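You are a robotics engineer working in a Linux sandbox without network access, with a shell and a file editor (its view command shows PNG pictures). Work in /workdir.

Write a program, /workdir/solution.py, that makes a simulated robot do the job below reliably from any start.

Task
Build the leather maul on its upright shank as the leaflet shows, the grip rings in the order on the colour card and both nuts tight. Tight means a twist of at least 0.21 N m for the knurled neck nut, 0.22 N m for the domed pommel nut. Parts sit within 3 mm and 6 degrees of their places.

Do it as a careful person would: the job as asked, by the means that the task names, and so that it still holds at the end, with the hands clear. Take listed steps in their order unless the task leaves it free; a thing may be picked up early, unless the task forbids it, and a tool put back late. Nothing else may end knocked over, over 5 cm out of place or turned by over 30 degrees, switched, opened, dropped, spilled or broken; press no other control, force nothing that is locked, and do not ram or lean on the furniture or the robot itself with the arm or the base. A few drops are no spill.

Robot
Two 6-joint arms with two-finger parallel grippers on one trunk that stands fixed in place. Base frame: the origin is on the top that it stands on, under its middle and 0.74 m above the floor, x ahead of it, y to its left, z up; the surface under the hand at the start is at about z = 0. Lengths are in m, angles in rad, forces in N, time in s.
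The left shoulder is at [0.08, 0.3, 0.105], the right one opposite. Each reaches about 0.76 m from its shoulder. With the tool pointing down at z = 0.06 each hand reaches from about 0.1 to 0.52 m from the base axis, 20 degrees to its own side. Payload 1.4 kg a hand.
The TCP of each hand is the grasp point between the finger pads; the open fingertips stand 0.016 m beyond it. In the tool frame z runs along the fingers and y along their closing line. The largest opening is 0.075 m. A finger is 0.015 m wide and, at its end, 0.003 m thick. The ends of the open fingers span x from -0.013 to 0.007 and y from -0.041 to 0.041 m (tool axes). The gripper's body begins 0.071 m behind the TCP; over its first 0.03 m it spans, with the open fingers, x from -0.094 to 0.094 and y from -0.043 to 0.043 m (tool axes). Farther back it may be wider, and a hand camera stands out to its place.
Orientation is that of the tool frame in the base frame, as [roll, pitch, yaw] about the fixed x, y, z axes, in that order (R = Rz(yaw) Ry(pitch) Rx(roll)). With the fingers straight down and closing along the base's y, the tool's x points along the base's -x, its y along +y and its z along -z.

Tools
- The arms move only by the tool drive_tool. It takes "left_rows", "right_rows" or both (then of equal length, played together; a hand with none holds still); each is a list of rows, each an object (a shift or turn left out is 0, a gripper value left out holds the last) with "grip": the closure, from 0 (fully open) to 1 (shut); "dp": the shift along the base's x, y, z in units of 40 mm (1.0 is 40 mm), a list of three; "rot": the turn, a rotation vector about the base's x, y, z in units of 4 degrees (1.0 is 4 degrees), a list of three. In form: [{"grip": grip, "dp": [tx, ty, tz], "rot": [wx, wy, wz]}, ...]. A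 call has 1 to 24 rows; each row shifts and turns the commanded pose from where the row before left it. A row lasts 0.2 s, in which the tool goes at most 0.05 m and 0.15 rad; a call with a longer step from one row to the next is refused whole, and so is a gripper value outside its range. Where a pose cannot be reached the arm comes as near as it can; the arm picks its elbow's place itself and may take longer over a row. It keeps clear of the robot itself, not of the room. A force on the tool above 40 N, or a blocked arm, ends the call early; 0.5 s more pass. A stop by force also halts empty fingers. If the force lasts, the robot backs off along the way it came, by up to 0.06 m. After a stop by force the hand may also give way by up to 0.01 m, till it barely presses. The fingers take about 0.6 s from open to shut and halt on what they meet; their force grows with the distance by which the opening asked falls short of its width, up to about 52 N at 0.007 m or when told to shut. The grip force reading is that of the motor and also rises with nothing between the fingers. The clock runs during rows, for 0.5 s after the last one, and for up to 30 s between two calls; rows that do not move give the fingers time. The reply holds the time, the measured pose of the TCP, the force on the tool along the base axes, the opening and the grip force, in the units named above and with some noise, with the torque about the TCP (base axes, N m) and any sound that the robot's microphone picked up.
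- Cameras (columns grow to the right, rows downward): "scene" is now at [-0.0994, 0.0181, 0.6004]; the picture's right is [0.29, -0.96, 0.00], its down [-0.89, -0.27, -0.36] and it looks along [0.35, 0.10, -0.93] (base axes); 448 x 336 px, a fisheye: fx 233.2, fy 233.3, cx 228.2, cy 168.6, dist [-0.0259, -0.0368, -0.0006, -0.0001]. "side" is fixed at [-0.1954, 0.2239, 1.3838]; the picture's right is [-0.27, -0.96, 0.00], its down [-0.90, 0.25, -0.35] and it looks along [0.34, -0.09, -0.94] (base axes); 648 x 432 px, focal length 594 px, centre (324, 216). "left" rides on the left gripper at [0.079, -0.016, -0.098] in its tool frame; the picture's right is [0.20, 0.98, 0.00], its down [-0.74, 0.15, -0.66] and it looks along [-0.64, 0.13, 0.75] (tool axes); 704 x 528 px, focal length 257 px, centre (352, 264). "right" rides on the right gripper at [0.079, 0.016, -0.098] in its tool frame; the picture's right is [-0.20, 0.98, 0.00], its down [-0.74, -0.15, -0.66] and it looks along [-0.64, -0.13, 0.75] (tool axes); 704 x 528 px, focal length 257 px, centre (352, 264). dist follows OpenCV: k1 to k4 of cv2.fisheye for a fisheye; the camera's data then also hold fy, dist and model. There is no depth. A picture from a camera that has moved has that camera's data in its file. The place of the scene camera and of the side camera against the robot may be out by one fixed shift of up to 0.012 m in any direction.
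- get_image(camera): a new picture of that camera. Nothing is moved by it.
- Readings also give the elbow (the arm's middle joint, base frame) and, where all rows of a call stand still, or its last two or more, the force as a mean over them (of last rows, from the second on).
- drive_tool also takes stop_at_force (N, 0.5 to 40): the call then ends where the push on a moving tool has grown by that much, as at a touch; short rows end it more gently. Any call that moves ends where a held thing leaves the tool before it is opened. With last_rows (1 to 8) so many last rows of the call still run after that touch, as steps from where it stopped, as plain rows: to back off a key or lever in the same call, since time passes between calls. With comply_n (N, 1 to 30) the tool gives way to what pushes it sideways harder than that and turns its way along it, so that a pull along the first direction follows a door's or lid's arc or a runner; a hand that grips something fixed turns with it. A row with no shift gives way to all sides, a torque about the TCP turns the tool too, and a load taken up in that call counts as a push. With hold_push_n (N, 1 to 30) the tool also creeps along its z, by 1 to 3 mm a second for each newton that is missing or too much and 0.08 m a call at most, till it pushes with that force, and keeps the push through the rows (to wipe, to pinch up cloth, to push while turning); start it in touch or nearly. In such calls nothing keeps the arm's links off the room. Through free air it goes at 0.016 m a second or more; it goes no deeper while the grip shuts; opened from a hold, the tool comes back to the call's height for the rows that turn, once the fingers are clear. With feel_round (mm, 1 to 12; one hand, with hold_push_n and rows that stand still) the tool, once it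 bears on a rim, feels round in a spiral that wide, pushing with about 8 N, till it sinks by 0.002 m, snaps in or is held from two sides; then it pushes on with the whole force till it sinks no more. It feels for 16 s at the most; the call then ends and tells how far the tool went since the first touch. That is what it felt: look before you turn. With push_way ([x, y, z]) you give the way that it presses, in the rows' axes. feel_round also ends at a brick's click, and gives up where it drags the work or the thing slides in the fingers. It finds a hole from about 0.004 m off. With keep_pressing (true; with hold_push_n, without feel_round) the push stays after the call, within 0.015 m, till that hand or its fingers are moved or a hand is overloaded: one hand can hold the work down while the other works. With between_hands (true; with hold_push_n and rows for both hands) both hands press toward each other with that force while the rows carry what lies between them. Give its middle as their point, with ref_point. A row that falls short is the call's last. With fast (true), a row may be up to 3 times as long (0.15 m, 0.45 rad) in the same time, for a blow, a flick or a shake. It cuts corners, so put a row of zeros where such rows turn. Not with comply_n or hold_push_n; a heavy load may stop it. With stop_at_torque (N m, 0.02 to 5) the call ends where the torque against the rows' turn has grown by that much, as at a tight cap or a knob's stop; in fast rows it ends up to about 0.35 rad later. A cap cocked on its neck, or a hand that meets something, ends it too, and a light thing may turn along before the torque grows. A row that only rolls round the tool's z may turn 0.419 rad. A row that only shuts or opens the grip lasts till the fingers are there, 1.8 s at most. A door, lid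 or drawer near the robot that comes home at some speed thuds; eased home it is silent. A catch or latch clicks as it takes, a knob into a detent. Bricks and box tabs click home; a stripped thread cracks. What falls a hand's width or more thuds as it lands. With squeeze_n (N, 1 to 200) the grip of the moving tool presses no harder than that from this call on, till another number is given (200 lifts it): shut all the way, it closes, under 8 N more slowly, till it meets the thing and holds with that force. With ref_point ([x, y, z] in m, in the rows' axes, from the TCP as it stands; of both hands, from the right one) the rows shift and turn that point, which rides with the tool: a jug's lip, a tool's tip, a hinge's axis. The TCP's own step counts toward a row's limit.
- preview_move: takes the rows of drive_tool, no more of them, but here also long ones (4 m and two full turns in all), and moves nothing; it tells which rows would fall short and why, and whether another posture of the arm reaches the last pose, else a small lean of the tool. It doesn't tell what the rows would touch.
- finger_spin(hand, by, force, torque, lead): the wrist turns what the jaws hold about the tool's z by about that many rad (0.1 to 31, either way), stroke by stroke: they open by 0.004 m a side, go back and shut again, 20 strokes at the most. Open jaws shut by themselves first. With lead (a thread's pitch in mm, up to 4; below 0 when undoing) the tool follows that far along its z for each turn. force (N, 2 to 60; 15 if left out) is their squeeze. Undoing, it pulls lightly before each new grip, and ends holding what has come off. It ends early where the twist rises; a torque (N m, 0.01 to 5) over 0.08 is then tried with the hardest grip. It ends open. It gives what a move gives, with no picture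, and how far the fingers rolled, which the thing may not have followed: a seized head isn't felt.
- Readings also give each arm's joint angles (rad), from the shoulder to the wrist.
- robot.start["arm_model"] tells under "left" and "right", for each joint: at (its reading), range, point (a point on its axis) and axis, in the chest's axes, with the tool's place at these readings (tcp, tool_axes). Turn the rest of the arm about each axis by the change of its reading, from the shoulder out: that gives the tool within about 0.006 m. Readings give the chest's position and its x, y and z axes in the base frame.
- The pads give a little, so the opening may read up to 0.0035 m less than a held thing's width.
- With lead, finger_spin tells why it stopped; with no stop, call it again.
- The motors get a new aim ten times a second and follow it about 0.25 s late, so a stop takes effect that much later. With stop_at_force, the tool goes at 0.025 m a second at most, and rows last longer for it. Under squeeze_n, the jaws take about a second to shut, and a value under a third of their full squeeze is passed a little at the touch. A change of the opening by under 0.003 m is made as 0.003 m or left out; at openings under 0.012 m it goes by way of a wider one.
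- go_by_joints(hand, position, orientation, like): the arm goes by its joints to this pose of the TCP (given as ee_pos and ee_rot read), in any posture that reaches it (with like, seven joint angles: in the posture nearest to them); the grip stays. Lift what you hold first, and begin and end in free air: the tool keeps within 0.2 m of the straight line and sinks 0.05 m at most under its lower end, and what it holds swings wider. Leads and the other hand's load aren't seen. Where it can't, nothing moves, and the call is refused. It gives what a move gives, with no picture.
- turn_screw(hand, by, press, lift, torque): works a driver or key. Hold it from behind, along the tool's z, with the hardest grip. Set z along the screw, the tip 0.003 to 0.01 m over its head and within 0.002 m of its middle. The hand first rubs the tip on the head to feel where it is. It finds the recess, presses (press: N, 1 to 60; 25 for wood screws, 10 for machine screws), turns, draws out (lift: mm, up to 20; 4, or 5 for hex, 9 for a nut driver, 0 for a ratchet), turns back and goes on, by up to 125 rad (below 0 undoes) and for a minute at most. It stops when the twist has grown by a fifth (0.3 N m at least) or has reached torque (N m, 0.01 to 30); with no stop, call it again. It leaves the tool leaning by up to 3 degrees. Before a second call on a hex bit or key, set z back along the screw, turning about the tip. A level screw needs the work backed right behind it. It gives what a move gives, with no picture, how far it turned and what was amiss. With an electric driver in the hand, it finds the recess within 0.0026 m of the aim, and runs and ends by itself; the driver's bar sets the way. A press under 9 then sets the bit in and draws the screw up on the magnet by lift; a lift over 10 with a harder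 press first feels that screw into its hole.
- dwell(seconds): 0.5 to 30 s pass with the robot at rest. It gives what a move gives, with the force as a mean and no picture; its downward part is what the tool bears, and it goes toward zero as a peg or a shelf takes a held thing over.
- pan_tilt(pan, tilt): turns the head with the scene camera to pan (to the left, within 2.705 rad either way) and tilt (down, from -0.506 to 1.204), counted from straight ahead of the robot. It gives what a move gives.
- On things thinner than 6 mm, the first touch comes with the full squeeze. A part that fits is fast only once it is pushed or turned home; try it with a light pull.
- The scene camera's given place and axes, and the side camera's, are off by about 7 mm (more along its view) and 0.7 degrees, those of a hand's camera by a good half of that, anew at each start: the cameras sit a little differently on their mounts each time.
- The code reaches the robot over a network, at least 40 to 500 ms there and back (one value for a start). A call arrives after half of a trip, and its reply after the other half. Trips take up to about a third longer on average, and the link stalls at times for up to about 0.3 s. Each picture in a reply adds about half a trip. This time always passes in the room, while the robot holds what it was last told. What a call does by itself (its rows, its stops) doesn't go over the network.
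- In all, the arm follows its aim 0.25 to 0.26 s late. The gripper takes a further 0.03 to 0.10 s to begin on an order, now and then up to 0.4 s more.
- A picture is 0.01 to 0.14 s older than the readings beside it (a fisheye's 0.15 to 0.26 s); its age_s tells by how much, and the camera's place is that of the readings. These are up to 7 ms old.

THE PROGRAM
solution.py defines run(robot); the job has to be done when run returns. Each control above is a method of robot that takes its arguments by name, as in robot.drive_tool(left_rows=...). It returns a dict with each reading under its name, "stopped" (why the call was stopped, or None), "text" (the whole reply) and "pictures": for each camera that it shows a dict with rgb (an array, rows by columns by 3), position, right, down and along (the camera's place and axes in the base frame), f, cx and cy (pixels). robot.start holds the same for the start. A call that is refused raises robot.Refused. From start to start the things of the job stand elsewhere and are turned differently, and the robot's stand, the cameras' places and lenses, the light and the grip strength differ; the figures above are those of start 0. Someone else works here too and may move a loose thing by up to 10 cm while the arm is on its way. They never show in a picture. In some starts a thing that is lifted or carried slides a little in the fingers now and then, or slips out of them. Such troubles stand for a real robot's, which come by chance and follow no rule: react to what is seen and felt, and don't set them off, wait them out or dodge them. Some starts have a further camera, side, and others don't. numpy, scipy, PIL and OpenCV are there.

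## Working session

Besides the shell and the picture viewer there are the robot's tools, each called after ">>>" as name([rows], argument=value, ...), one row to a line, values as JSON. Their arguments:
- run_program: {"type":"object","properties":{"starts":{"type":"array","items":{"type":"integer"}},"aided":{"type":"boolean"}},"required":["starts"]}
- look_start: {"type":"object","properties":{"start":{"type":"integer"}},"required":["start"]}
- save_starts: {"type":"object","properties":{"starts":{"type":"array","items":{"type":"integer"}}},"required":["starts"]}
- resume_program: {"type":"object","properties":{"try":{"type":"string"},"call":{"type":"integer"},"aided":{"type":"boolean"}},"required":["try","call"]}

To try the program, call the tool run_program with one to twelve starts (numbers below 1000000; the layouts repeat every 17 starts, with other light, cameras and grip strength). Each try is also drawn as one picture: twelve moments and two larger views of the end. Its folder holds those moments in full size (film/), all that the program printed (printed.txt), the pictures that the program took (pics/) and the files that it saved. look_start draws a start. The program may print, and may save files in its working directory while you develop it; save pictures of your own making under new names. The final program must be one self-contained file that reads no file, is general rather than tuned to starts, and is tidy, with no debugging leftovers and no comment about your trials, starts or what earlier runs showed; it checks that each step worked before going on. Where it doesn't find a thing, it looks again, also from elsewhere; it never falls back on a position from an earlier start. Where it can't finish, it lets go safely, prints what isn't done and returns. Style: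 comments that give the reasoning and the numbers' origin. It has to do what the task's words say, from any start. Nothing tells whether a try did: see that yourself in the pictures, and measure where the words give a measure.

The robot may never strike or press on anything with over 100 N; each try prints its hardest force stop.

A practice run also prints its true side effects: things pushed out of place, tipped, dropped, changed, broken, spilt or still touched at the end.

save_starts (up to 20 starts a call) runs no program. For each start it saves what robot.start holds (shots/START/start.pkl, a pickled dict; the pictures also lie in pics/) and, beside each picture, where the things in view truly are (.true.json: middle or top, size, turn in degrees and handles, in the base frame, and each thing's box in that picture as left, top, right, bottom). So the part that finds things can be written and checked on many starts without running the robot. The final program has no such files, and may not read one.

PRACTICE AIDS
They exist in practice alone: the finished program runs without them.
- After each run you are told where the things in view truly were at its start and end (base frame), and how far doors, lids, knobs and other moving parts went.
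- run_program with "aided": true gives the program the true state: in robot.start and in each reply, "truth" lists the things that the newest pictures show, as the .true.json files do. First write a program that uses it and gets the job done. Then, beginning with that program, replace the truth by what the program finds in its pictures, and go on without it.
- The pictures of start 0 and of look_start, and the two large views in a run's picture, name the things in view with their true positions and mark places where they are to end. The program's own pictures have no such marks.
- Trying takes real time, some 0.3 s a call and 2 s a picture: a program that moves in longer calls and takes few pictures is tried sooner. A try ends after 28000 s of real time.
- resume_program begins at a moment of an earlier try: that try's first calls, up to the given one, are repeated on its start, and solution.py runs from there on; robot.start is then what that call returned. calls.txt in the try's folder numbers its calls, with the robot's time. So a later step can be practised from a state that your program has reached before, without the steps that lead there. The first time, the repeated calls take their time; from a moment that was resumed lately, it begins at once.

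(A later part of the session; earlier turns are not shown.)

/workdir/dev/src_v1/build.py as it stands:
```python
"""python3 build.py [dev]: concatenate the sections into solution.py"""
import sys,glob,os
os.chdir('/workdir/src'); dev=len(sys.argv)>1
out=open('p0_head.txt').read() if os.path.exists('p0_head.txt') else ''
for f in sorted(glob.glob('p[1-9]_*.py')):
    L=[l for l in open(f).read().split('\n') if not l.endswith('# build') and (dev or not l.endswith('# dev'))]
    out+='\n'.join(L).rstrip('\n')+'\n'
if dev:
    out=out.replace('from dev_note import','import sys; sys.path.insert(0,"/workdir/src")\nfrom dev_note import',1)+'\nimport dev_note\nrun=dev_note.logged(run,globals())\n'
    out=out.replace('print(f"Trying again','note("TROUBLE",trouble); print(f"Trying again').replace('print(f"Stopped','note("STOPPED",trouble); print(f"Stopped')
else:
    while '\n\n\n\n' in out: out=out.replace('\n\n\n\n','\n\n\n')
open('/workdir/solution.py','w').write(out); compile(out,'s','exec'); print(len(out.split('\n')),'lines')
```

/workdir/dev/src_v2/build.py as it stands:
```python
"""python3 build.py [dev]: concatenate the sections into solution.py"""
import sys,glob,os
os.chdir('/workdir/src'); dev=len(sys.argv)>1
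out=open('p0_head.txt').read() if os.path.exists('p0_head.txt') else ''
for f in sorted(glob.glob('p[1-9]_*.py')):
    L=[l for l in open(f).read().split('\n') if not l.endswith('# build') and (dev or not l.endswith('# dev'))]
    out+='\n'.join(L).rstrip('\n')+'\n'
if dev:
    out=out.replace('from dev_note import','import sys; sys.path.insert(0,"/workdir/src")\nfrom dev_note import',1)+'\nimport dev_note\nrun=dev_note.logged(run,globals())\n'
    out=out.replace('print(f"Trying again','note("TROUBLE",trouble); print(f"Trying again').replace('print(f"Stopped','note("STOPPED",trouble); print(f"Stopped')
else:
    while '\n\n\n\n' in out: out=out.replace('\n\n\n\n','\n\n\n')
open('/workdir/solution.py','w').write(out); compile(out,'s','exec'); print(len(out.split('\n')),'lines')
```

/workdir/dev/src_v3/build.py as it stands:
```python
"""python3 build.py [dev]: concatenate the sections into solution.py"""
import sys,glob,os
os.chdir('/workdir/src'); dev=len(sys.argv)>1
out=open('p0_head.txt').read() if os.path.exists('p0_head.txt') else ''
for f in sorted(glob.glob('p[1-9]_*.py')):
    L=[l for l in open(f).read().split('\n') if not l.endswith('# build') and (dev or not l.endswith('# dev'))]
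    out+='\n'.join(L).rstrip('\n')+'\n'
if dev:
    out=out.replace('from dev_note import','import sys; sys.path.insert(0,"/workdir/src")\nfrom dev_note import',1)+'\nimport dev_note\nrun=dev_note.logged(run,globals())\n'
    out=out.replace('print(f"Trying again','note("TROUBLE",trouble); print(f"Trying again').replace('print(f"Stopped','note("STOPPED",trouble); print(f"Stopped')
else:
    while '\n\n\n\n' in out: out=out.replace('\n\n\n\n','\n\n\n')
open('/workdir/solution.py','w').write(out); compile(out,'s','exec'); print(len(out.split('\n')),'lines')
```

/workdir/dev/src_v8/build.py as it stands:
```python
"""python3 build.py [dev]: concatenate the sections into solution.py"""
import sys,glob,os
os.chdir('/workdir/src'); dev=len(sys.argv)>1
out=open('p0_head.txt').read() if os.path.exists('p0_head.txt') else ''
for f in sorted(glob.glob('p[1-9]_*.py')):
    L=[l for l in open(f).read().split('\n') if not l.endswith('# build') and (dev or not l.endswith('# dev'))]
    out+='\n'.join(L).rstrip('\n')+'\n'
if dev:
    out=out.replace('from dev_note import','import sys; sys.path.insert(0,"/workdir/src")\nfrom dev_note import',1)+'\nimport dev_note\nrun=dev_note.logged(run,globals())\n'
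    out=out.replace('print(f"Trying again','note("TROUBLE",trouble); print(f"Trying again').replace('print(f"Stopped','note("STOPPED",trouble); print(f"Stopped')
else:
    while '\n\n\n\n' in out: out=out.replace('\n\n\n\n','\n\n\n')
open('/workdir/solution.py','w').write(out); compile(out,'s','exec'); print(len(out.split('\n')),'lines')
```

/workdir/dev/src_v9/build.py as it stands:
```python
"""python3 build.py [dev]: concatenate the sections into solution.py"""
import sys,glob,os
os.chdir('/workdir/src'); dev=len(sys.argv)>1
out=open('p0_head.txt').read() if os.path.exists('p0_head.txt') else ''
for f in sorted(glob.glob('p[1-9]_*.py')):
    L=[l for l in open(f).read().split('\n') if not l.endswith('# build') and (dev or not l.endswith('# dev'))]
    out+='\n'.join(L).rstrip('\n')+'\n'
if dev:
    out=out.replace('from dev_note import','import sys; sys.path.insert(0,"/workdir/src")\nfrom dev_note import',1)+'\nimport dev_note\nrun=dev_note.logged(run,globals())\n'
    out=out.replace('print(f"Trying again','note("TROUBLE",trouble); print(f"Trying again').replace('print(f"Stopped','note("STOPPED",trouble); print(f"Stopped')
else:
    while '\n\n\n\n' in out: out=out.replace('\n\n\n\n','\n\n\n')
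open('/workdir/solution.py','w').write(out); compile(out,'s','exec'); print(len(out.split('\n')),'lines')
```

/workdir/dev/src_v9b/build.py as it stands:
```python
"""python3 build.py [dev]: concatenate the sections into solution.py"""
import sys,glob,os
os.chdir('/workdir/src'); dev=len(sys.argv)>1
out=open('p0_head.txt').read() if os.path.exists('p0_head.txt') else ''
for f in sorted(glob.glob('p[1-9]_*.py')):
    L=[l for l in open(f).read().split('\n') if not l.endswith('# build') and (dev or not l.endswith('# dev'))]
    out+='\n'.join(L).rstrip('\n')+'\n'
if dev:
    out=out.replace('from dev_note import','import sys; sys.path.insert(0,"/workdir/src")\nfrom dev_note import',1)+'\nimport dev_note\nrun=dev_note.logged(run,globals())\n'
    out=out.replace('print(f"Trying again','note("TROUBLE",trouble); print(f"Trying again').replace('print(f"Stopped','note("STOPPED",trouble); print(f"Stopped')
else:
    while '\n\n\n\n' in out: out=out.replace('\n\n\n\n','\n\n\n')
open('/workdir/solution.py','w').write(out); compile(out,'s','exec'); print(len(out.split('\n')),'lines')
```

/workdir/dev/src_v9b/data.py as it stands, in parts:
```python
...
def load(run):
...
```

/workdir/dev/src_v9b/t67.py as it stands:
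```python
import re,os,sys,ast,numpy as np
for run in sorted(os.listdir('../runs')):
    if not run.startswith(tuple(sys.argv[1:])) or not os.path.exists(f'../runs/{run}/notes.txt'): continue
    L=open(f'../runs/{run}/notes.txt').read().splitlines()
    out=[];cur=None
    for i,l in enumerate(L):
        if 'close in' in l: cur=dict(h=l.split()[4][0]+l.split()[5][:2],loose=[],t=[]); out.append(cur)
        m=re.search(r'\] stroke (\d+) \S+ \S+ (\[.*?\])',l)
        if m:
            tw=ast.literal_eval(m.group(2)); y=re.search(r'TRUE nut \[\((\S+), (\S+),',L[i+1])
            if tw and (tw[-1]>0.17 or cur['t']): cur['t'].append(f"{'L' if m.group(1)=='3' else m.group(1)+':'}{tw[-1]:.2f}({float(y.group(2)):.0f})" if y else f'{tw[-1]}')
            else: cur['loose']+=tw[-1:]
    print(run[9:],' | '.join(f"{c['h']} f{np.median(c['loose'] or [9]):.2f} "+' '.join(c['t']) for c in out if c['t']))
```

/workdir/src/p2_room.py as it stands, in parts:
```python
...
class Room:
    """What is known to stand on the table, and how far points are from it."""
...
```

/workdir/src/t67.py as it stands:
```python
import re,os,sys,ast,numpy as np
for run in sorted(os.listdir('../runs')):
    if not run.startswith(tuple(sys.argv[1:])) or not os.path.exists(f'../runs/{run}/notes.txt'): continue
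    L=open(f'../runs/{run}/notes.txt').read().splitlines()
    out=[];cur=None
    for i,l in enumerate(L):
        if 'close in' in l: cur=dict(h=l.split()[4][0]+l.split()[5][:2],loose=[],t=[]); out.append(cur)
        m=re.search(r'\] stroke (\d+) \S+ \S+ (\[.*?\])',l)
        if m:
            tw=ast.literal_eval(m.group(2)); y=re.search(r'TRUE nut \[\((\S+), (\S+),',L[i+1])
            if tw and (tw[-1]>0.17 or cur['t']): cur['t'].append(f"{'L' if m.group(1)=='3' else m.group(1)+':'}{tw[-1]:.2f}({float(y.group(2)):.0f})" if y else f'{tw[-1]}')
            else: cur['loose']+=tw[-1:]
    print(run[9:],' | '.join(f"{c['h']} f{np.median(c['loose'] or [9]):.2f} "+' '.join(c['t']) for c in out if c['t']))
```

```bash
cd /workdir/src; python3 build.py dev
```

```text
2381 lines
```

>>> run_program(starts=[263,256,239,243,235,267,268,269,271,276,280,281])

```text
start 263: the program ran to its end; ended at 1813 s after 965 calls; force stops 0; side effects: none; picture: runs/060_start263/film.png
truly, at the start (base frame, m): maul head middle [0.347, 0.121, 0.03], turned 58.0 degrees; wide brass washer middle [0.083, -0.099, 0.004], turned 16.0 degrees; leather grip ring middle [0.115, -0.471, 0.005], turned -175.0 degrees; leather grip ring middle [0.203, -0.077, 0.005], turned -100.0 degrees; leather grip ring middle [0.398, -0.526, 0.005], turned -161.0 degrees; leather grip ring middle [0.22, -0.163, 0.005], turned 14.0 degrees; leather grip ring middle [0.458, -0.116, 0.005], turned 98.0 degrees; leather grip ring middle [0.272, -0.322, 0.005], turned 104.0 degrees; leather grip ring middle [0.295, -0.018, 0.005], turned -15.0 degrees; leather grip ring middle [0.343, -0.297, 0.005], turned -129.0 degrees; leather grip ring middle [0.539, -0.137, 0.005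], turned 167.0 degrees; small brass washer middle [0.308, -0.521, 0.004], turned -162.0 degrees; knurled neck nut middle [0.456, -0.205, 0.007], turned -53.0 degrees; domed pommel nut middle [0.392, -0.387, 0.011], turned 69.0 degrees; maul shank middle [0.33, -0.19, 0.11], turned -90.0 degrees; colour card middle [0.472, 0.081, 0.068], turned -78.0 degrees
truly, at the end (base frame, m): maul head middle [0.33, -0.19, 0.05], turned 20.0 degrees; wide brass washer middle [0.329, -0.19, 0.084], turned -125.0 degrees; leather grip ring middle [0.33, -0.19, 0.157], turned -5.0 degrees; leather grip ring middle [0.33, -0.19, 0.117], turned -149.0 degrees; leather grip ring middle [0.33, -0.19, 0.127], turned -105.0 degrees; leather grip ring middle [0.33, -0.19, 0.137], turned -41.0 degrees; leather grip ring middle [0.33, -0.19, 0.147], turned 122.0 degrees; leather grip ring middle [0.33, -0.19, 0.107], turned 152.0 degrees; leather grip ring middle [0.33, -0.19, 0.167], turned -45.0 degrees; leather grip ring middle [0.33, -0.19, 0.177], turned -146.0 degrees; leather grip ring middle [0.33, -0.19, 0.187], turned 168.0 degrees; small brass washer middle [0.33, -0.19, 0.195], turned -101.0 degrees; knurled neck nut middle [0.33, -0.19, 0.095], turned -86.0 degrees; domed pommel nut middle [0.33, -0.19, 0.21], turned 73.0 degrees; maul shank middle [0.33, -0.19, 0.11], turned -91.0 degrees; colour card middle [0.472, 0.081, 0.068], turned -78.0 degrees
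end [1812.5, 965] 108 1001

start 256: the program ran to its end; ended at 1499 s after 808 calls; force stops 0; side effects: none; picture: runs/060_start256/film.png
truly, at the start (base frame, m): maul head middle [0.104, -0.107, 0.03], turned -146.0 degrees; wide brass washer middle [0.224, -0.103, 0.004], turned 180.0 degrees; leather grip ring middle [0.361, -0.323, 0.005], turned 68.0 degrees; leather grip ring middle [0.391, 0.062, 0.005], turned 27.0 degrees; leather grip ring middle [0.326, -0.191, 0.005], turned -138.0 degrees; leather grip ring middle [0.235, 0.266, 0.005], turned -165.0 degrees; leather grip ring middle [0.195, 0.028, 0.005], turned 8.0 degrees; leather grip ring middle [0.335, -0.254, 0.005], turned -127.0 degrees; leather grip ring middle [0.222, 0.201, 0.005], turned 150.0 degrees; leather grip ring middle [0.352, -0.089, 0.005], turned -88.0 degrees; leather grip ring middle [0.358, 0.133, 0.005], turned 156.0 degrees; small brass washer middle [0.368, -0.034, 0.004], turned 54.0 degrees; knurled neck nut middle [0.253, -0.369, 0.007], turned 105.0 degrees; domed pommel nut middle [0.291, -0.115, 0.011], turned -105.0 degrees; colour card middle [0.416, 0.291, 0.068], turned -53.0 degrees; leaflet middle [0.536, -0.234, 0.133], turned -91.0 degrees
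truly, at the end (base frame, m): maul head middle [0.28, 0.011, 0.05], turned -89.0 degrees; wide brass washer middle [0.281, 0.01, 0.084], turned -159.0 degrees; leather grip ring middle [0.28, 0.01, 0.107], turned 126.0 degrees; leather grip ring middle [0.28, 0.01, 0.117], turned 7.0 degrees; leather grip ring middle [0.28, 0.01, 0.127], turned -132.0 degrees; leather grip ring middle [0.281, 0.01, 0.157], turned -161.0 degrees; leather grip ring middle [0.28, 0.01, 0.147], turned -19.0 degrees; leather grip ring middle [0.28, 0.01, 0.137], turned -84.0 degrees; leather grip ring middle [0.281, 0.01, 0.167], turned 129.0 degrees; leather grip ring middle [0.28, 0.01, 0.177], turned -101.0 degrees; leather grip ring middle [0.28, 0.01, 0.187], turned 128.0 degrees; small brass washer middle [0.28, 0.01, 0.195], turned -20.0 degrees; knurled neck nut middle [0.28, 0.01, 0.095], turned -170.0 degrees; domed pommel nut middle [0.28, 0.01, 0.21], turned -148.0 degrees; colour card middle [0.416, 0.291, 0.068], turned -53.0 degrees; leaflet middle [0.536, -0.234, 0.133], turned -91.0 degrees
end [1498.9, 808] 75 875

start 239: the program ran to its end; ended at 1810 s after 1064 calls; force stops 0; side effects: none; picture: runs/060_start239/film.png
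truly, at the start (base frame, m): maul head middle [0.104, -0.107, 0.03], turned -146.0 degrees; wide brass washer middle [0.224, -0.103, 0.004], turned 180.0 degrees; leather grip ring middle [0.361, -0.323, 0.005], turned 68.0 degrees; leather grip ring middle [0.391, 0.062, 0.005], turned 27.0 degrees; leather grip ring middle [0.326, -0.191, 0.005], turned -138.0 degrees; leather grip ring middle [0.235, 0.266, 0.005], turned -165.0 degrees; leather grip ring middle [0.195, 0.028, 0.005], turned 8.0 degrees; leather grip ring middle [0.335, -0.254, 0.005], turned -127.0 degrees; leather grip ring middle [0.222, 0.201, 0.005], turned 150.0 degrees; leather grip ring middle [0.352, -0.089, 0.005], turned -88.0 degrees; leather grip ring middle [0.358, 0.133, 0.005], turned 156.0 degrees; small brass washer middle [0.368, -0.034, 0.004], turned 54.0 degrees; knurled neck nut middle [0.253, -0.369, 0.007], turned 105.0 degrees; domed pommel nut middle [0.291, -0.115, 0.011], turned -105.0 degrees; colour card middle [0.416, 0.291, 0.068], turned -53.0 degrees; leaflet middle [0.536, -0.234, 0.133], turned -91.0 degrees
truly, at the end (base frame, m): maul head middle [0.28, 0.011, 0.05], turned -88.0 degrees; wide brass washer middle [0.28, 0.01, 0.084], turned -133.0 degrees; leather grip ring middle [0.28, 0.01, 0.107], turned 127.0 degrees; leather grip ring middle [0.28, 0.011, 0.177], turned 78.0 degrees; leather grip ring middle [0.28, 0.011, 0.167], turned -107.0 degrees; leather grip ring middle [0.28, 0.011, 0.157], turned -163.0 degrees; leather grip ring middle [0.28, 0.01, 0.147], turned -21.0 degrees; leather grip ring middle [0.28, 0.011, 0.137], turned -115.0 degrees; leather grip ring middle [0.28, 0.01, 0.127], turned 132.0 degrees; leather grip ring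 middle [0.28, 0.01, 0.117], turned -92.0 degrees; leather grip ring middle [0.28, 0.01, 0.187], turned 155.0 degrees; small brass washer middle [0.28, 0.011, 0.195], turned -18.0 degrees; knurled neck nut middle [0.28, 0.01, 0.095], turned -172.0 degrees; domed pommel nut middle [0.28, 0.01, 0.21], turned -116.0 degrees; colour card middle [0.416, 0.291, 0.068], turned -53.0 degrees; leaflet middle [0.536, -0.234, 0.133], turned -91.0 degrees
Trying again: the fingers did not close on the wide washer.
Trying again: the right arm was stopped (stopped in row 4 (right hand): the held thing left the tool; the commanded pose is now the measured one).
Trying again: the left arm was stopped (stopped in row 9 (left hand): the held thing left the tool; the commanded pose is now the measured one).
Trying again: the shank does not show upright in its place.
Trying again: the shank does not show upright in its place.
end [1809.5, 1064] 108 1102

start 243: the program ran to its end; ended at 1463 s after 911 calls; force stops 0; side effects: none; picture: runs/060_start243/film.png
truly, at the start (base frame, m): maul head middle [0.294, 0.128, 0.03], turned -82.0 degrees; wide brass washer middle [0.128, 0.069, 0.004], turned 164.0 degrees; leather grip ring middle [0.152, -0.152, 0.005], turned -142.0 degrees; leather grip ring middle [0.268, 0.417, 0.005], turned -33.0 degrees; leather grip ring middle [0.274, -0.249, 0.005], turned -50.0 degrees; leather grip ring middle [0.442, 0.256, 0.005], turned 35.0 degrees; leather grip ring middle [0.27, 0.274, 0.005], turned -180.0 degrees; leather grip ring middle [0.236, 0.008, 0.005], turned 116.0 degrees; leather grip ring middle [0.34, 0.237, 0.005], turned -122.0 degrees; leather grip ring middle [0.153, -0.086, 0.005],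 turned 150.0 degrees; leather grip ring middle [0.181, 0.163, 0.005], turned -40.0 degrees; small brass washer middle [0.352, -0.085, 0.004], turned 10.0 degrees; knurled neck nut middle [0.408, -0.046, 0.007], turned -16.0 degrees; domed pommel nut middle [0.283, -0.128, 0.011], turned 178.0 degrees; leaflet middle [0.558, -0.312, 0.133], turned -92.0 degrees; colour card middle [0.575, 0.171, 0.068], turned -74.0 degrees
truly, at the end (base frame, m): maul head middle [0.33, 0.011, 0.05], turned -88.0 degrees; wide brass washer middle [0.33, 0.011, 0.084], turned -7.0 degrees; leather grip ring middle [0.331, 0.01, 0.137], turned -115.0 degrees; leather grip ring middle [0.33, 0.01, 0.177], turned -128.0 degrees; leather grip ring middle [0.33, 0.01, 0.167], turned -34.0 degrees; leather grip ring middle [0.33, 0.01, 0.107], turned -8.0 degrees; leather grip ring middle [0.33, 0.01, 0.147], turned 117.0 degrees; leather grip ring middle [0.33, 0.01, 0.157], turned 106.0 degrees; leather grip ring middle [0.33, 0.01, 0.127], turned -158.0 degrees; leather grip ring middle [0.33, 0.01, 0.117], turned 176.0 degrees; leather grip ring middle [0.33, 0.01, 0.187], turned -73.0 degrees; small brass washer middle [0.33, 0.01, 0.195], turned -21.0 degrees; knurled neck nut middle [0.33, 0.01, 0.095], turned -36.0 degrees; domed pommel nut middle [0.33, 0.01, 0.21], turned 167.0 degrees; leaflet middle [0.558, -0.312, 0.133], turned -92.0 degrees; maul shank middle [0.33, 0.01, 0.11], turned -91.0 degrees
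Trying again: the neck nut is no longer where it was.
Trying again: the pommel nut is no longer where it was.
end [1462.8, 911] 81 929

start 235: the program ran to its end; ended at 1589 s after 847 calls; force stops 0; side effects: none; picture: runs/060_start235/film.png
truly, at the start (base frame, m): maul head middle [0.334, 0.575, 0.03], turned -81.0 degrees; wide brass washer middle [0.137, 0.498, 0.004], turned -81.0 degrees; leather grip ring middle [0.275, 0.111, 0.005], turned 138.0 degrees; leather grip ring middle [0.194, 0.195, 0.005], turned 104.0 degrees; leather grip ring middle [0.234, 0.021, 0.005], turned -177.0 degrees; leather grip ring middle [0.426, 0.491, 0.005], turned 120.0 degrees; leather grip ring middle [0.285, 0.319, 0.005], turned -43.0 degrees; leather grip ring middle [0.435, 0.334, 0.005], turned 91.0 degrees; leather grip ring middle [0.413, 0.122, 0.005], turned -151.0 degrees; leather grip ring middle [0.265, -0.039, 0.005], turned -40.0 degrees; leather grip ring middle [0.513, 0.249, 0.005], turned -86.0 degrees; small brass washer middle [0.371, -0.005, 0.004], turned 151.0 degrees; knurled neck nut middle [0.145, 0.046, 0.007], turned -118.0 degrees; domed pommel nut middle [0.35, 0.06, 0.011], turned 166.0 degrees; maul shank middle [0.33, 0.21, 0.11], turned -90.0 degrees; colour card middle [0.622, 0.416, 0.068], turned -102.0 degrees
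truly, at the end (base frame, m): maul head middle [0.33, 0.21, 0.05], turned -138.0 degrees; wide brass washer middle [0.33, 0.21, 0.084], turned 169.0 degrees; leather grip ring middle [0.33, 0.21, 0.157], turned 97.0 degrees; leather grip ring middle [0.33, 0.211, 0.177], turned 169.0 degrees; leather grip ring middle [0.33, 0.21, 0.167], turned -141.0 degrees; leather grip ring middle [0.33, 0.21, 0.107], turned 72.0 degrees; leather grip ring middle [0.33, 0.21, 0.147], turned -34.0 degrees; leather grip ring middle [0.33, 0.21, 0.137], turned 64.0 degrees; leather grip ring middle [0.33, 0.211, 0.127], turned -167.0 degrees; leather grip ring middle [0.33, 0.21, 0.117], turned -2.0 degrees; leather grip ring middle [0.33, 0.211, 0.187], turned -87.0 degrees; small brass washer middle [0.33, 0.21, 0.195], turned 172.0 degrees; knurled neck nut middle [0.33, 0.21, 0.095], turned -93.0 degrees; domed pommel nut middle [0.33, 0.21, 0.21], turned -166.0 degrees; maul shank middle [0.33, 0.21, 0.11], turned -91.0 degrees
Trying again: the left arm was stopped (stopped in row 9 (left hand): the held thing left the tool; the commanded pose is now the measured one).
end [1588.8, 847] 76 1017

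start 267: the program ran to its end; ended at 1431 s after 853 calls; force stops 0; side effects: none; picture: runs/060_start267/film.png
truly, at the start (base frame, m): maul head middle [0.377, 0.168, 0.03], turned 76.0 degrees; wide brass washer middle [0.263, 0.327, 0.004], turned -28.0 degrees; leather grip ring middle [0.138, -0.323, 0.005], turned 166.0 degrees; leather grip ring middle [0.258, 0.092, 0.005], turned -47.0 degrees; leather grip ring middle [0.15, -0.083, 0.005], turned -26.0 degrees; leather grip ring middle [0.348, -0.114, 0.005], turned -39.0 degrees; leather grip ring middle [0.465, 0.166, 0.005], turned -109.0 degrees; leather grip ring middle [0.533, 0.093, 0.005], turned -179.0 degrees; leather grip ring middle [0.14, 0.195, 0.005], turned -62.0 degrees; leather grip ring middle [0.384, -0.206, 0.005], turned 47.0 degrees; leather grip ring middle [0.425, 0.072, 0.005], turned 155.0 degrees; small brass washer middle [0.281, -0.128, 0.004], turned 41.0 degrees; knurled neck nut middle [0.208, 0.15, 0.007], turned -16.0 degrees; domed pommel nut middle [0.181, 0.069, 0.011], turned -71.0 degrees; leaflet middle [0.578, -0.242, 0.133], turned -88.0 degrees; colour card middle [0.612, 0.227, 0.068], turned -87.0 degrees
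truly, at the end (base frame, m): maul head middle [0.33, 0.009, 0.05], turned 50.0 degrees; wide brass washer middle [0.33, 0.01, 0.084], turned -97.0 degrees; leather grip ring middle [0.33, 0.011, 0.157], turned -145.0 degrees; leather grip ring middle [0.33, 0.011, 0.177], turned -51.0 degrees; leather grip ring middle [0.33, 0.011, 0.127], turned 3.0 degrees; leather grip ring middle [0.33, 0.01, 0.107], turned -25.0 degrees; leather grip ring middle [0.33, 0.01, 0.147], turned -140.0 degrees; leather grip ring middle [0.33, 0.011, 0.137], turned 148.0 degrees; leather grip ring middle [0.33, 0.011, 0.167], turned -129.0 degrees; leather grip ring middle [0.33, 0.01, 0.117], turned 79.0 degrees; leather grip ring middle [0.33, 0.011, 0.187], turned 138.0 degrees; small brass washer middle [0.33, 0.011, 0.195], turned 53.0 degrees; knurled neck nut middle [0.33, 0.01, 0.095], turned -56.0 degrees; domed pommel nut middle [0.33, 0.01, 0.21], turned -118.0 degrees; leaflet middle [0.578, -0.242, 0.133], turned -88.0 degrees; maul shank middle [0.33, 0.01, 0.11], turned -91.0 degrees
Trying again: the right arm was stopped (stopped in row 15 (right hand): the held thing left the tool; the commanded pose is now the measured one).
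end [1430.8, 853] 81 820

start 268: the program ran to its end; ended at 1828 s after 908 calls; force stops 0; side effects: none; picture: runs/060_start268/film.png
truly, at the start (base frame, m): maul head middle [0.162, 0.131, 0.03], turned 25.0 degrees; wide brass washer middle [0.464, -0.106, 0.004], turned 34.0 degrees; leather grip ring middle [0.139, -0.161, 0.005], turned -13.0 degrees; leather grip ring middle [0.235, -0.15, 0.005], turned -99.0 degrees; leather grip ring middle [0.402, -0.566, 0.005], turned -133.0 degrees; leather grip ring middle [0.176, -0.218, 0.005], turned -178.0 degrees; leather grip ring middle [0.409, 0.17, 0.005], turned -16.0 degrees; leather grip ring middle [0.352, -0.083, 0.005], turned -70.0 degrees; leather grip ring middle [0.197, 0.023, 0.005], turned -164.0 degrees; leather grip ring middle [0.442, -0.195, 0.005], turned -32.0 degrees; leather grip ring middle [0.369, -0.333, 0.005], turned -118.0 degrees; small brass washer middle [0.333, -0.501, 0.004], turned 174.0 degrees; knurled neck nut middle [0.225, -0.559, 0.007], turned 157.0 degrees; domed pommel nut middle [0.297, -0.337, 0.011], turned -22.0 degrees; maul shank middle [0.33, -0.19, 0.11], turned -90.0 degrees; leaflet middle [0.555, -0.499, 0.133], turned -95.0 degrees
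truly, at the end (base frame, m): maul head middle [0.329, -0.19, 0.05], turned -38.0 degrees; wide brass washer middle [0.33, -0.19, 0.084], turned 48.0 degrees; leather grip ring middle [0.33, -0.19, 0.137], turned -138.0 degrees; leather grip ring middle [0.33, -0.19, 0.117], turned -124.0 degrees; leather grip ring middle [0.33, -0.19, 0.167], turned -75.0 degrees; leather grip ring middle [0.33, -0.19, 0.157], turned -110.0 degrees; leather grip ring middle [0.33, -0.19, 0.147], turned -50.0 degrees; leather grip ring middle [0.33, -0.19, 0.107], turned -22.0 degrees; leather grip ring middle [0.329, -0.19, 0.127], turned 149.0 degrees; leather grip ring middle [0.33, -0.19, 0.177], turned -78.0 degrees; leather grip ring middle [0.33, -0.19, 0.187], turned -93.0 degrees; small brass washer middle [0.33, -0.19, 0.195], turned -129.0 degrees; knurled neck nut middle [0.33, -0.19, 0.095], turned -145.0 degrees; domed pommel nut middle [0.33, -0.19, 0.21], turned 3.0 degrees; maul shank middle [0.33, -0.19, 0.11], turned -91.0 degrees; leaflet middle [0.555, -0.499, 0.133], turned -95.0 degrees
Trying again: the fingers did not close on the ring.
end [1828.2, 908] 87 991

start 269: the program ran to its end; ended at 1572 s after 910 calls; force stops 0; side effects: none; picture: runs/060_start269/film.png
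truly, at the start (base frame, m): maul head middle [0.334, 0.575, 0.03], turned -81.0 degrees; wide brass washer middle [0.137, 0.498, 0.004], turned -81.0 degrees; leather grip ring middle [0.275, 0.111, 0.005], turned 138.0 degrees; leather grip ring middle [0.194, 0.195, 0.005], turned 104.0 degrees; leather grip ring middle [0.234, 0.021, 0.005], turned -177.0 degrees; leather grip ring middle [0.426, 0.491, 0.005], turned 120.0 degrees; leather grip ring middle [0.285, 0.319, 0.005], turned -43.0 degrees; leather grip ring middle [0.435, 0.334, 0.005], turned 91.0 degrees; leather grip ring middle [0.413, 0.122, 0.005], turned -151.0 degrees; leather grip ring middle [0.265, -0.039, 0.005], turned -40.0 degrees; leather grip ring middle [0.513, 0.249, 0.005], turned -86.0 degrees; small brass washer middle [0.371, -0.005, 0.004], turned 151.0 degrees; knurled neck nut middle [0.145, 0.046, 0.007], turned -118.0 degrees; domed pommel nut middle [0.35, 0.06, 0.011], turned 166.0 degrees; maul shank middle [0.33, 0.21, 0.11], turned -90.0 degrees; colour card middle [0.622, 0.416, 0.068], turned -102.0 degrees
truly, at the end (base frame, m): maul head middle [0.331, 0.21, 0.05], turned -142.0 degrees; wide brass washer middle [0.33, 0.21, 0.084], turned 119.0 degrees; leather grip ring middle [0.33, 0.21, 0.157], turned 98.0 degrees; leather grip ring middle [0.33, 0.21, 0.177], turned 80.0 degrees; leather grip ring middle [0.331, 0.21, 0.127], turned -139.0 degrees; leather grip ring middle [0.33, 0.21, 0.107], turned 72.0 degrees; leather grip ring middle [0.33, 0.21, 0.147], turned -33.0 degrees; leather grip ring middle [0.33, 0.21, 0.137], turned 66.0 degrees; leather grip ring middle [0.33, 0.21, 0.167], turned -60.0 degrees; leather grip ring middle [0.33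, 0.21, 0.117], turned -1.0 degrees; leather grip ring middle [0.33, 0.21, 0.187], turned -94.0 degrees; small brass washer middle [0.33, 0.21, 0.195], turned 174.0 degrees; knurled neck nut middle [0.33, 0.21, 0.095], turned -97.0 degrees; domed pommel nut middle [0.33, 0.21, 0.21], turned 156.0 degrees; maul shank middle [0.33, 0.21, 0.11], turned -91.0 degrees
Trying again: the ring is no longer where it was.
end [1572.0, 910] 81 913

start 271: the program ran to its end; ended at 1758 s after 961 calls; force stops 0; side effects: none; picture: runs/060_start271/film.png
truly, at the start (base frame, m): maul head middle [0.142, 0.083, 0.03], turned 40.0 degrees; wide brass washer middle [0.389, 0.019, 0.004], turned -51.0 degrees; leather grip ring middle [0.409, -0.365, 0.005], turned 28.0 degrees; leather grip ring middle [0.313, 0.195, 0.005], turned -167.0 degrees; leather grip ring middle [0.293, -0.433, 0.005], turned 78.0 degrees; leather grip ring middle [0.234, 0.093, 0.005], turned -127.0 degrees; leather grip ring middle [0.304, -0.004, 0.005], turned -169.0 degrees; leather grip ring middle [0.154, -0.37, 0.005], turned 29.0 degrees; leather grip ring middle [0.407, 0.117, 0.005], turned -51.0 degrees; leather grip ring middle [0.248, -0.047, 0.005], turned -175.0 degrees; leather grip ring middle [0.441, -0.075, 0.005], turned -21.0 degrees; small brass washer middle [0.15, -0.222, 0.004], turned 87.0 degrees; knurled neck nut middle [0.25, -0.332, 0.007], turned -109.0 degrees; domed pommel nut middle [0.27, -0.505, 0.011], turned 19.0 degrees; leaflet middle [0.549, -0.39, 0.133], turned -90.0 degrees; maul shank middle [0.28, -0.14, 0.11], turned -90.0 degrees
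truly, at the end (base frame, m): maul head middle [0.28, -0.14, 0.05], turned 91.0 degrees; wide brass washer middle [0.28, -0.14, 0.084], turned 53.0 degrees; leather grip ring middle [0.28, -0.14, 0.137], turned 57.0 degrees; leather grip ring middle [0.28, -0.14, 0.117], turned 149.0 degrees; leather grip ring middle [0.28, -0.14, 0.167], turned 138.0 degrees; leather grip ring middle [0.28, -0.14, 0.107], turned -136.0 degrees; leather grip ring middle [0.28, -0.14, 0.147], turned 175.0 degrees; leather grip ring middle [0.28, -0.14, 0.157], turned -165.0 degrees; leather grip ring middle [0.28, -0.14, 0.127], turned -89.0 degrees; leather grip ring middle [0.28, -0.14, 0.177], turned -174.0 degrees; leather grip ring middle [0.28, -0.14, 0.187], turned -44.0 degrees; small brass washer middle [0.28, -0.14, 0.195], turned -163.0 degrees; knurled neck nut middle [0.28, -0.14, 0.095], turned -50.0 degrees; domed pommel nut middle [0.28, -0.14, 0.21], turned 70.0 degrees; maul shank middle [0.28, -0.14, 0.11], turned -90.0 degrees; leaflet middle [0.549, -0.39, 0.133], turned -90.0 degrees
end [1758.1, 961] 90 984

start 276: the program ran to its end; ended at 1525 s after 878 calls; force stops 0; side effects: none; picture: runs/060_start276/film.png
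truly, at the start (base frame, m): maul head middle [0.201, 0.102, 0.03], turned -121.0 degrees; wide brass washer middle [0.267, 0.332, 0.004], turned -169.0 degrees; leather grip ring middle [0.37, 0.066, 0.005], turned 16.0 degrees; leather grip ring middle [0.266, 0.397, 0.005], turned -3.0 degrees; leather grip ring middle [0.443, -0.019, 0.005], turned -35.0 degrees; leather grip ring middle [0.381, 0.327, 0.005], turned 155.0 degrees; leather grip ring middle [0.421, 0.477, 0.005], turned 155.0 degrees; leather grip ring middle [0.216, -0.026, 0.005], turned -69.0 degrees; leather grip ring middle [0.452, 0.143, 0.005], turned -148.0 degrees; leather grip ring middle [0.313, -0.002, 0.005], turned 76.0 degrees; leather grip ring middle [0.255, 0.475, 0.005], turned -47.0 degrees; small brass washer middle [0.438, -0.076, 0.004], turned -174.0 degrees; knurled neck nut middle [0.285, 0.088, 0.007], turned 94.0 degrees; domed pommel nut middle [0.144, -0.049, 0.011], turned -96.0 degrees; maul shank middle [0.33, 0.21, 0.11], turned -90.0 degrees; colour card middle [0.606, 0.422, 0.068], turned -92.0 degrees
truly, at the end (base frame, m): maul head middle [0.33, 0.211, 0.05], turned -44.0 degrees; wide brass washer middle [0.33, 0.211, 0.084], turned 141.0 degrees; leather grip ring middle [0.33, 0.21, 0.107], turned 43.0 degrees; leather grip ring middle [0.33, 0.211, 0.177], turned -80.0 degrees; leather grip ring middle [0.33, 0.21, 0.127], turned -3.0 degrees; leather grip ring middle [0.33, 0.21, 0.137], turned 129.0 degrees; leather grip ring middle [0.33, 0.21, 0.147], turned 101.0 degrees; leather grip ring middle [0.33, 0.21, 0.157], turned -27.0 degrees; leather grip ring middle [0.33, 0.21, 0.167], turned -176.0 degrees; leather grip ring middle [0.33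, 0.21, 0.117], turned 112.0 degrees; leather grip ring middle [0.33, 0.211, 0.187], turned -109.0 degrees; small brass washer middle [0.33, 0.211, 0.195], turned -150.0 degrees; knurled neck nut middle [0.33, 0.21, 0.095], turned 116.0 degrees; domed pommel nut middle [0.33, 0.21, 0.21], turned -64.0 degrees; maul shank middle [0.33, 0.21, 0.11], turned -91.0 degrees
Trying again: the left arm was stopped (stopped in row 5 (left hand): the held thing left the tool; the commanded pose is now the measured one).
end [1524.7, 878] 79 898

start 280: the program ran to its end; ended at 1606 s after 903 calls; force stops 0; side effects: none; picture: runs/060_start280/film.png
truly, at the start (base frame, m): maul head middle [0.347, 0.121, 0.03], turned 58.0 degrees; wide brass washer middle [0.083, -0.099, 0.004], turned 16.0 degrees; leather grip ring middle [0.115, -0.471, 0.005], turned -175.0 degrees; leather grip ring middle [0.203, -0.077, 0.005], turned -100.0 degrees; leather grip ring middle [0.398, -0.526, 0.005], turned -161.0 degrees; leather grip ring middle [0.22, -0.163, 0.005], turned 14.0 degrees; leather grip ring middle [0.458, -0.116, 0.005], turned 98.0 degrees; leather grip ring middle [0.272, -0.322, 0.005], turned 104.0 degrees; leather grip ring middle [0.295, -0.018, 0.005], turned -15.0 degrees; leather grip ring middle [0.343, -0.297, 0.005], turned -129.0 degrees; leather grip ring middle [0.539, -0.137, 0.005], turned 167.0 degrees; small brass washer middle [0.308, -0.521, 0.004], turned -162.0 degrees; knurled neck nut middle [0.456, -0.205, 0.007], turned -53.0 degrees; domed pommel nut middle [0.392, -0.387, 0.011], turned 69.0 degrees; maul shank middle [0.33, -0.19, 0.11], turned -90.0 degrees; colour card middle [0.472, 0.081, 0.068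], turned -78.0 degrees
truly, at the end (base frame, m): maul head middle [0.329, -0.19, 0.05], turned 20.0 degrees; wide brass washer middle [0.33, -0.189, 0.084], turned -175.0 degrees; leather grip ring middle [0.33, -0.19, 0.157], turned -2.0 degrees; leather grip ring middle [0.33, -0.191, 0.117], turned -148.0 degrees; leather grip ring middle [0.329, -0.19, 0.127], turned -106.0 degrees; leather grip ring middle [0.33, -0.19, 0.107], turned -41.0 degrees; leather grip ring middle [0.329, -0.19, 0.147], turned 122.0 degrees; leather grip ring middle [0.33, -0.189, 0.137], turned 152.0 degrees; leather grip ring middle [0.33, -0.189, 0.167], turned -44.0 degrees; leather grip ring middle [0.33, -0.19, 0.177], turned -143.0 degrees; leather grip ring middle [0.33, -0.189, 0.187], turned 169.0 degrees; small brass washer middle [0.33, -0.19, 0.195], turned -99.0 degrees; knurled neck nut middle [0.33, -0.19, 0.095], turned -83.0 degrees; domed pommel nut middle [0.33, -0.19, 0.21], turned 80.0 degrees; maul shank middle [0.33, -0.19, 0.11], turned -91.0 degrees; colour card middle [0.472, 0.081, 0.068], turned -78.0 degrees
end [1606.2, 903] 93 928

start 281: the program ran to its end; ended at 1348 s after 832 calls; force stops 0; side effects: none; picture: runs/060_start281/film.png
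truly, at the start (base frame, m): maul head middle [0.387, -0.168, 0.03], turned -8.0 degrees; wide brass washer middle [0.226, 0.26, 0.004], turned -120.0 degrees; leather grip ring middle [0.448, -0.382, 0.005], turned 78.0 degrees; leather grip ring middle [0.446, 0.135, 0.005], turned 10.0 degrees; leather grip ring middle [0.407, 0.017, 0.005], turned 156.0 degrees; leather grip ring middle [0.41, -0.065, 0.005], turned -147.0 degrees; leather grip ring middle [0.368, 0.195, 0.005], turned 118.0 degrees; leather grip ring middle [0.456, -0.247, 0.005], turned 153.0 degrees; leather grip ring middle [0.135, 0.007, 0.005], turned 22.0 degrees; leather grip ring middle [0.27, -0.125, 0.005], turned 166.0 degrees; leather grip ring middle [0.235, 0.171, 0.005], turned 148.0 degrees; small brass washer middle [0.294, 0.119, 0.004], turned 20.0 degrees; knurled neck nut middle [0.368, -0.295, 0.007], turned 108.0 degrees; domed pommel nut middle [0.143, -0.079, 0.011], turned -36.0 degrees; colour card middle [0.482, 0.279, 0.068], turned -102.0 degrees; leaflet middle [0.599, -0.24, 0.133], turned -90.0 degrees
truly, at the end (base frame, m): maul head middle [0.33, 0.009, 0.05], turned 16.0 degrees; wide brass washer middle [0.33, 0.01, 0.084], turned 125.0 degrees; leather grip ring middle [0.33, 0.01, 0.107], turned 138.0 degrees; leather grip ring middle [0.33, 0.01, 0.177], turned -99.0 degrees; leather grip ring middle [0.331, 0.01, 0.167], turned 76.0 degrees; leather grip ring middle [0.33, 0.01, 0.157], turned 162.0 degrees; leather grip ring middle [0.33, 0.01, 0.147], turned 88.0 degrees; leather grip ring middle [0.329, 0.01, 0.137], turned -167.0 degrees; leather grip ring middle [0.33, 0.01, 0.127], turned 51.0 degrees; leather grip ring middle [0.33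, 0.01, 0.117], turned -178.0 degrees; leather grip ring middle [0.33, 0.01, 0.187], turned 126.0 degrees; small brass washer middle [0.33, 0.01, 0.195], turned 8.0 degrees; knurled neck nut middle [0.33, 0.01, 0.095], turned 136.0 degrees; domed pommel nut middle [0.33, 0.01, 0.21], turned -26.0 degrees; colour card middle [0.482, 0.279, 0.068], turned -102.0 degrees; maul shank middle [0.33, 0.01, 0.11], turned -91.0 degrees
end [1348.1, 832] 74 882
```

```bash
cd /workdir/src; export OMP_NUM_THREADS=1; python3 t67.py 060 2>&1 | cut -c1-220 | head -40; python3 - <<'E'
import pickle,glob,collections
for r in sorted(glob.glob('/workdir/runs/060*')):
    log=pickle.load(open(r+'/log.pkl','rb'))
    n=collections.Counter()
    for e in log:
        s=str(e[2]) 
        for w in ('leant','blocked','thud','crack','out of reach'):
            if w in s: n[w]+=1
    print(r[-12:],len(log),dict(n))
print(str(log[100])[:900])
E
```

```text
235 l55 f0.03 0.28 0.28 0.32 0.34 | l55 f0.06 0.22 0.36 0.53 0.4
239 l55 f0.03 0.36 0.22 0.26 0.36 0.41 | l55 f0.03 0.26 0.53 0.52
243 l55 f0.04 0.37 0.38 0.35 | l55 f0.04 0.41 0.33 0.33 0.33 0.34 0.3 0.34
256 l55 f0.04 0.22 0.33 0.31 0.4 0.35 | l55 f0.03 0.22 0.32 0.34 0.25 0.45
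263 r55 f0.04 0.43 0.72 0.54 | r55 f0.04 0.29 0.41 0.85
267 l55 f0.03 0.42 0.43 0.43 | l55 f0.03 0.25 0.55 0.34
268 r55 f0.04 0.3 0.3 0.23 0.33 0.31 0.42 | r55 f0.03 0.21 0.49 0.58
269 l55 f0.03 0.52 0.51 0.48 | l55 f0.02 0.2 0.43 0.39
271 l55 f0.04 0.35 0.34 0.38 | r55 f0.05 0.24 0.27 0.36 0.27 0.33 0.36
276 l55 f0.05 0.19 0.25 0.37 0.31 0.37 | l55 f0.05 0.22 0.76 0.28 0.32 0.45
280 r55 f0.05 0.44 0.48 0.44 | r55 f0.05 0.2 0.41 0.47
281 l55 f0.05 0.3 0.41 0.42 | l55 f0.04 0.37 0.47 0.4
060_start235 848 {}
060_start239 1065 {'thud': 1}
060_start243 912 {}
060_start256 809 {}
060_start263 966 {}
060_start267 854 {}
060_start268 909 {}
060_start269 911 {}
060_start271 962 {}
060_start276 879 {}
060_start280 904 {}
060_start281 833 {}
('drive_tool', {'right_rows': [{'dp': [0.018474907039547905, -0.1370363092826267, 0.25604649559752624], 'rot': [-0.1796525347788874, 0.07323216791106517, 0.09460498979770549]}, {'dp': [-0.03919903662741725, -0.3950164288933047, 0.6351951053852319], 'rot': [-0.39891715475980655, 0.1910934803470362, 0.23143737150138557]}, {'dp': [-0.1699366128020921, -0.4750902749092598, 0.6410187753765069], 'rot': [-0.3483638460331944, 0.20867904487498917, 0.2342627625448588]}, {'dp': [-0.11161700530391422, -0.21641663353945753, 0.2617696817205854], 'rot': [-0.12914530917721495, 0.0907869046130545, 0.09741840381494386]}, {}]}, {'stopped': None, 'text': "clock: 177.7\nleft_ee_pos: [0.2219, 0.2584, 0.0493]\nleft_ee_rot: [-3.117, 0.597, -2.435]\nleft_force: [-0.6, 0.6, -0.7]\nleft_wrist_torque: [0.0, 0.06, 0.0]\nleft_finger_gap: 0.0449\nleft_gripper_force: 27.9\nleft_joint angles: [0.578, -0.588, 0.0, 2.562,
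```

```bash
cd /workdir/src; grep -n -B14 -A6 "straight" ../runs/060_start239/notes.txt | cut -c1-200 | head -90; sed -n 585,632p p7_job.py
```

```text
306-[1164s #698]    rod left 0.4 range 0.136
307-[1164s #699]       rod clarity 0.126
308-[1164s #699]    part [-1.25  0.  ] 3.0 0.844
309-[1164s #699]    rod right -0.4 range 0.276
310-[1164s #699] align [-3.36  2.94  0.  ]
311-[1166s #702]       rod clarity 0.147
312-[1166s #702]    rod left 1.4 range 0.136
313-[1166s #703]       rod clarity 0.089
314-[1166s #703]    part [-1.25  0.  ] 0.0 0.847
315-[1166s #703]    rod right -8.0 range 0.277
316-[1166s #703] TROUBLE the shank does not show upright in its place
317-[1166s #703] checkpoint 10
318-[1173s #706] carry [8, 8, 1] 0.023
319-[1190s #715] close in left 55.0 [   1.16 -108.84]
320:[1205s #721] straighten 7.6
321:[1214s #725] straighten 29.3
322:[1223s #728] straighten 7.6
323-[1226s #730] let go 2
324-[1228s #731] assign [25.  5.  1.  1.]
325-[1233s #734] scan left 5
326-[1233s #734] assigned [1. 5. 1. 1.]
327-[1233s #734] plan 10 ring [0.4  0.04] 0.976 right
328-[1252s #743] take ring right 52 30 off [-0.38 -0.1   0.37] map [0.19 0.07]
--
344-[1284s #762] assigned [5. 1. 1.]
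345-[1284s #762] plan 11 ring [0.35 0.13] 0.968 left
346-[1298s #769] take ring left -30 30 off [ 0.4   0.28 -0.82] map [-0.28  0.35]
347-[1301s #771] gap 30.7
348-[1305s #772] carry [5, 8, 5] 0.035
349-[1317s #778]       rod clarity 0.116
350-[1317s #778]    rod left 2.8 range 0.136
351-[1317s #779]       rod clarity 0.036
352-[1317s #779]    part [ 1.25 -0.5 ] 0.0 0.97
353-[1317s #779]    rod right None range 0.259
354-[1317s #779] TROUBLE the shank does not show upright in its place
355-[1317s #779] checkpoint 11
356-[1326s #783] carry [6, 8, 1] 0.023
357-[1341s #792] close in left 55.0 [   1.27 -108.73]
358:[1354s #797] straighten 30.8
359:[1363s #801] straighten 30.9
360:[1372s #805] straighten 30.8
361-[1374s #807] let go 2
362-[1376s #808] assign [25.  1.  1.]
363-[1379s #811] scan left 4
364-[1379s #811] assigned [5. 1. 1.]
365-[1379s #811] plan 11 ring [0.34 0.14] 0.945 right
366-[1400s #820] take ring right 37 30 off [-0.45 -0.71  0.04] map [0.01 0.22]
    # ---- at the shank

    def close_in(self, shape, centre):
        """Bring open fingers round a part on the shank. Returns arm, pitch and swing."""
        arm, pitch, yaws = self.swing_plan(shape, centre[2])
        note('close in', arm.hand, pitch / DEG, yaws / DEG)  # dev
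        R = aim(np.linspace(*yaws, 7), np.full(7, pitch))
        self.swung.append((arm, pitch))
        self.make_way(self.room.other(arm), arm.solve(centre - R @ PADS, R)[0])
        entries, room = arm.solve(centre - R @ PADS - 0.06 * heading(R) + 0.01 * UP, R)
        k = np.minimum(room / 10, self.room.clearance(arm, entries, opening(shape))).argmax()
        self.grip(arm, opening(shape))
        self.go(arm, entries[k])
        self.slide(arm, centre - R[k] @ PADS, R[k])
        return arm, pitch, yaws

    def swing_to(self, arm, centre, point, yaw, pitch):
        """Swing the open hand round the shank to this yaw."""
        R = aim(yaw, pitch)
        stopped = self.orbit(arm, centre, point, (yaw + yaw_from(arm.tool()[1], yaw), yaw), pitch)
        if stopped:
            raise Trouble(f"the {arm.hand} hand cannot swing round the shank ({stopped})")
        self.settle(arm, centre - R @ point, R, 0.0015, 3)

    def straighten(self):
        """The shank stands loosely in its socket, and a side push of a few newtons can leave it
        leaning by 6 degrees. Fingers that shut round its proper place, from two sides, stand it up."""
        self.room.jostled = False
        centre = at_height(self.room.plate.xy, TIP - 0.03)
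        arm, pitch, swing = self.close_in(HEAD, centre)
        for yaw in swing[[0, 1, 0]]:
            self.swing_to(arm, centre, np.zeros(3), yaw, pitch)
            self.grip(arm, 0, squeeze=20)
            note('straighten', arm.gap * 1e3)  # dev
            self.grip(arm, opening(HEAD))
        self.let_go(arm)

    def press_home(self, index, rise):
        """Carry a part that sticks on the rod down to its seat; False if the fingers find only the rod."""
        shape = ORDER[index]
        arm = self.close_in(shape, at_height(self.room.plate.xy, SEATS[index] + min(shape.height, HEAD.hold) + rise))[0]
        self.grip(arm, 0, squeeze=20)
        p, R = arm.tool()
        found = arm.gap > shape.radius
        note('press home', rise * 1e3, arm.gap * 1e3)  # dev
        if found:
            self.lower(arm, p - (rise + 0.003) * UP, R)
        self.let_go(arm)
```

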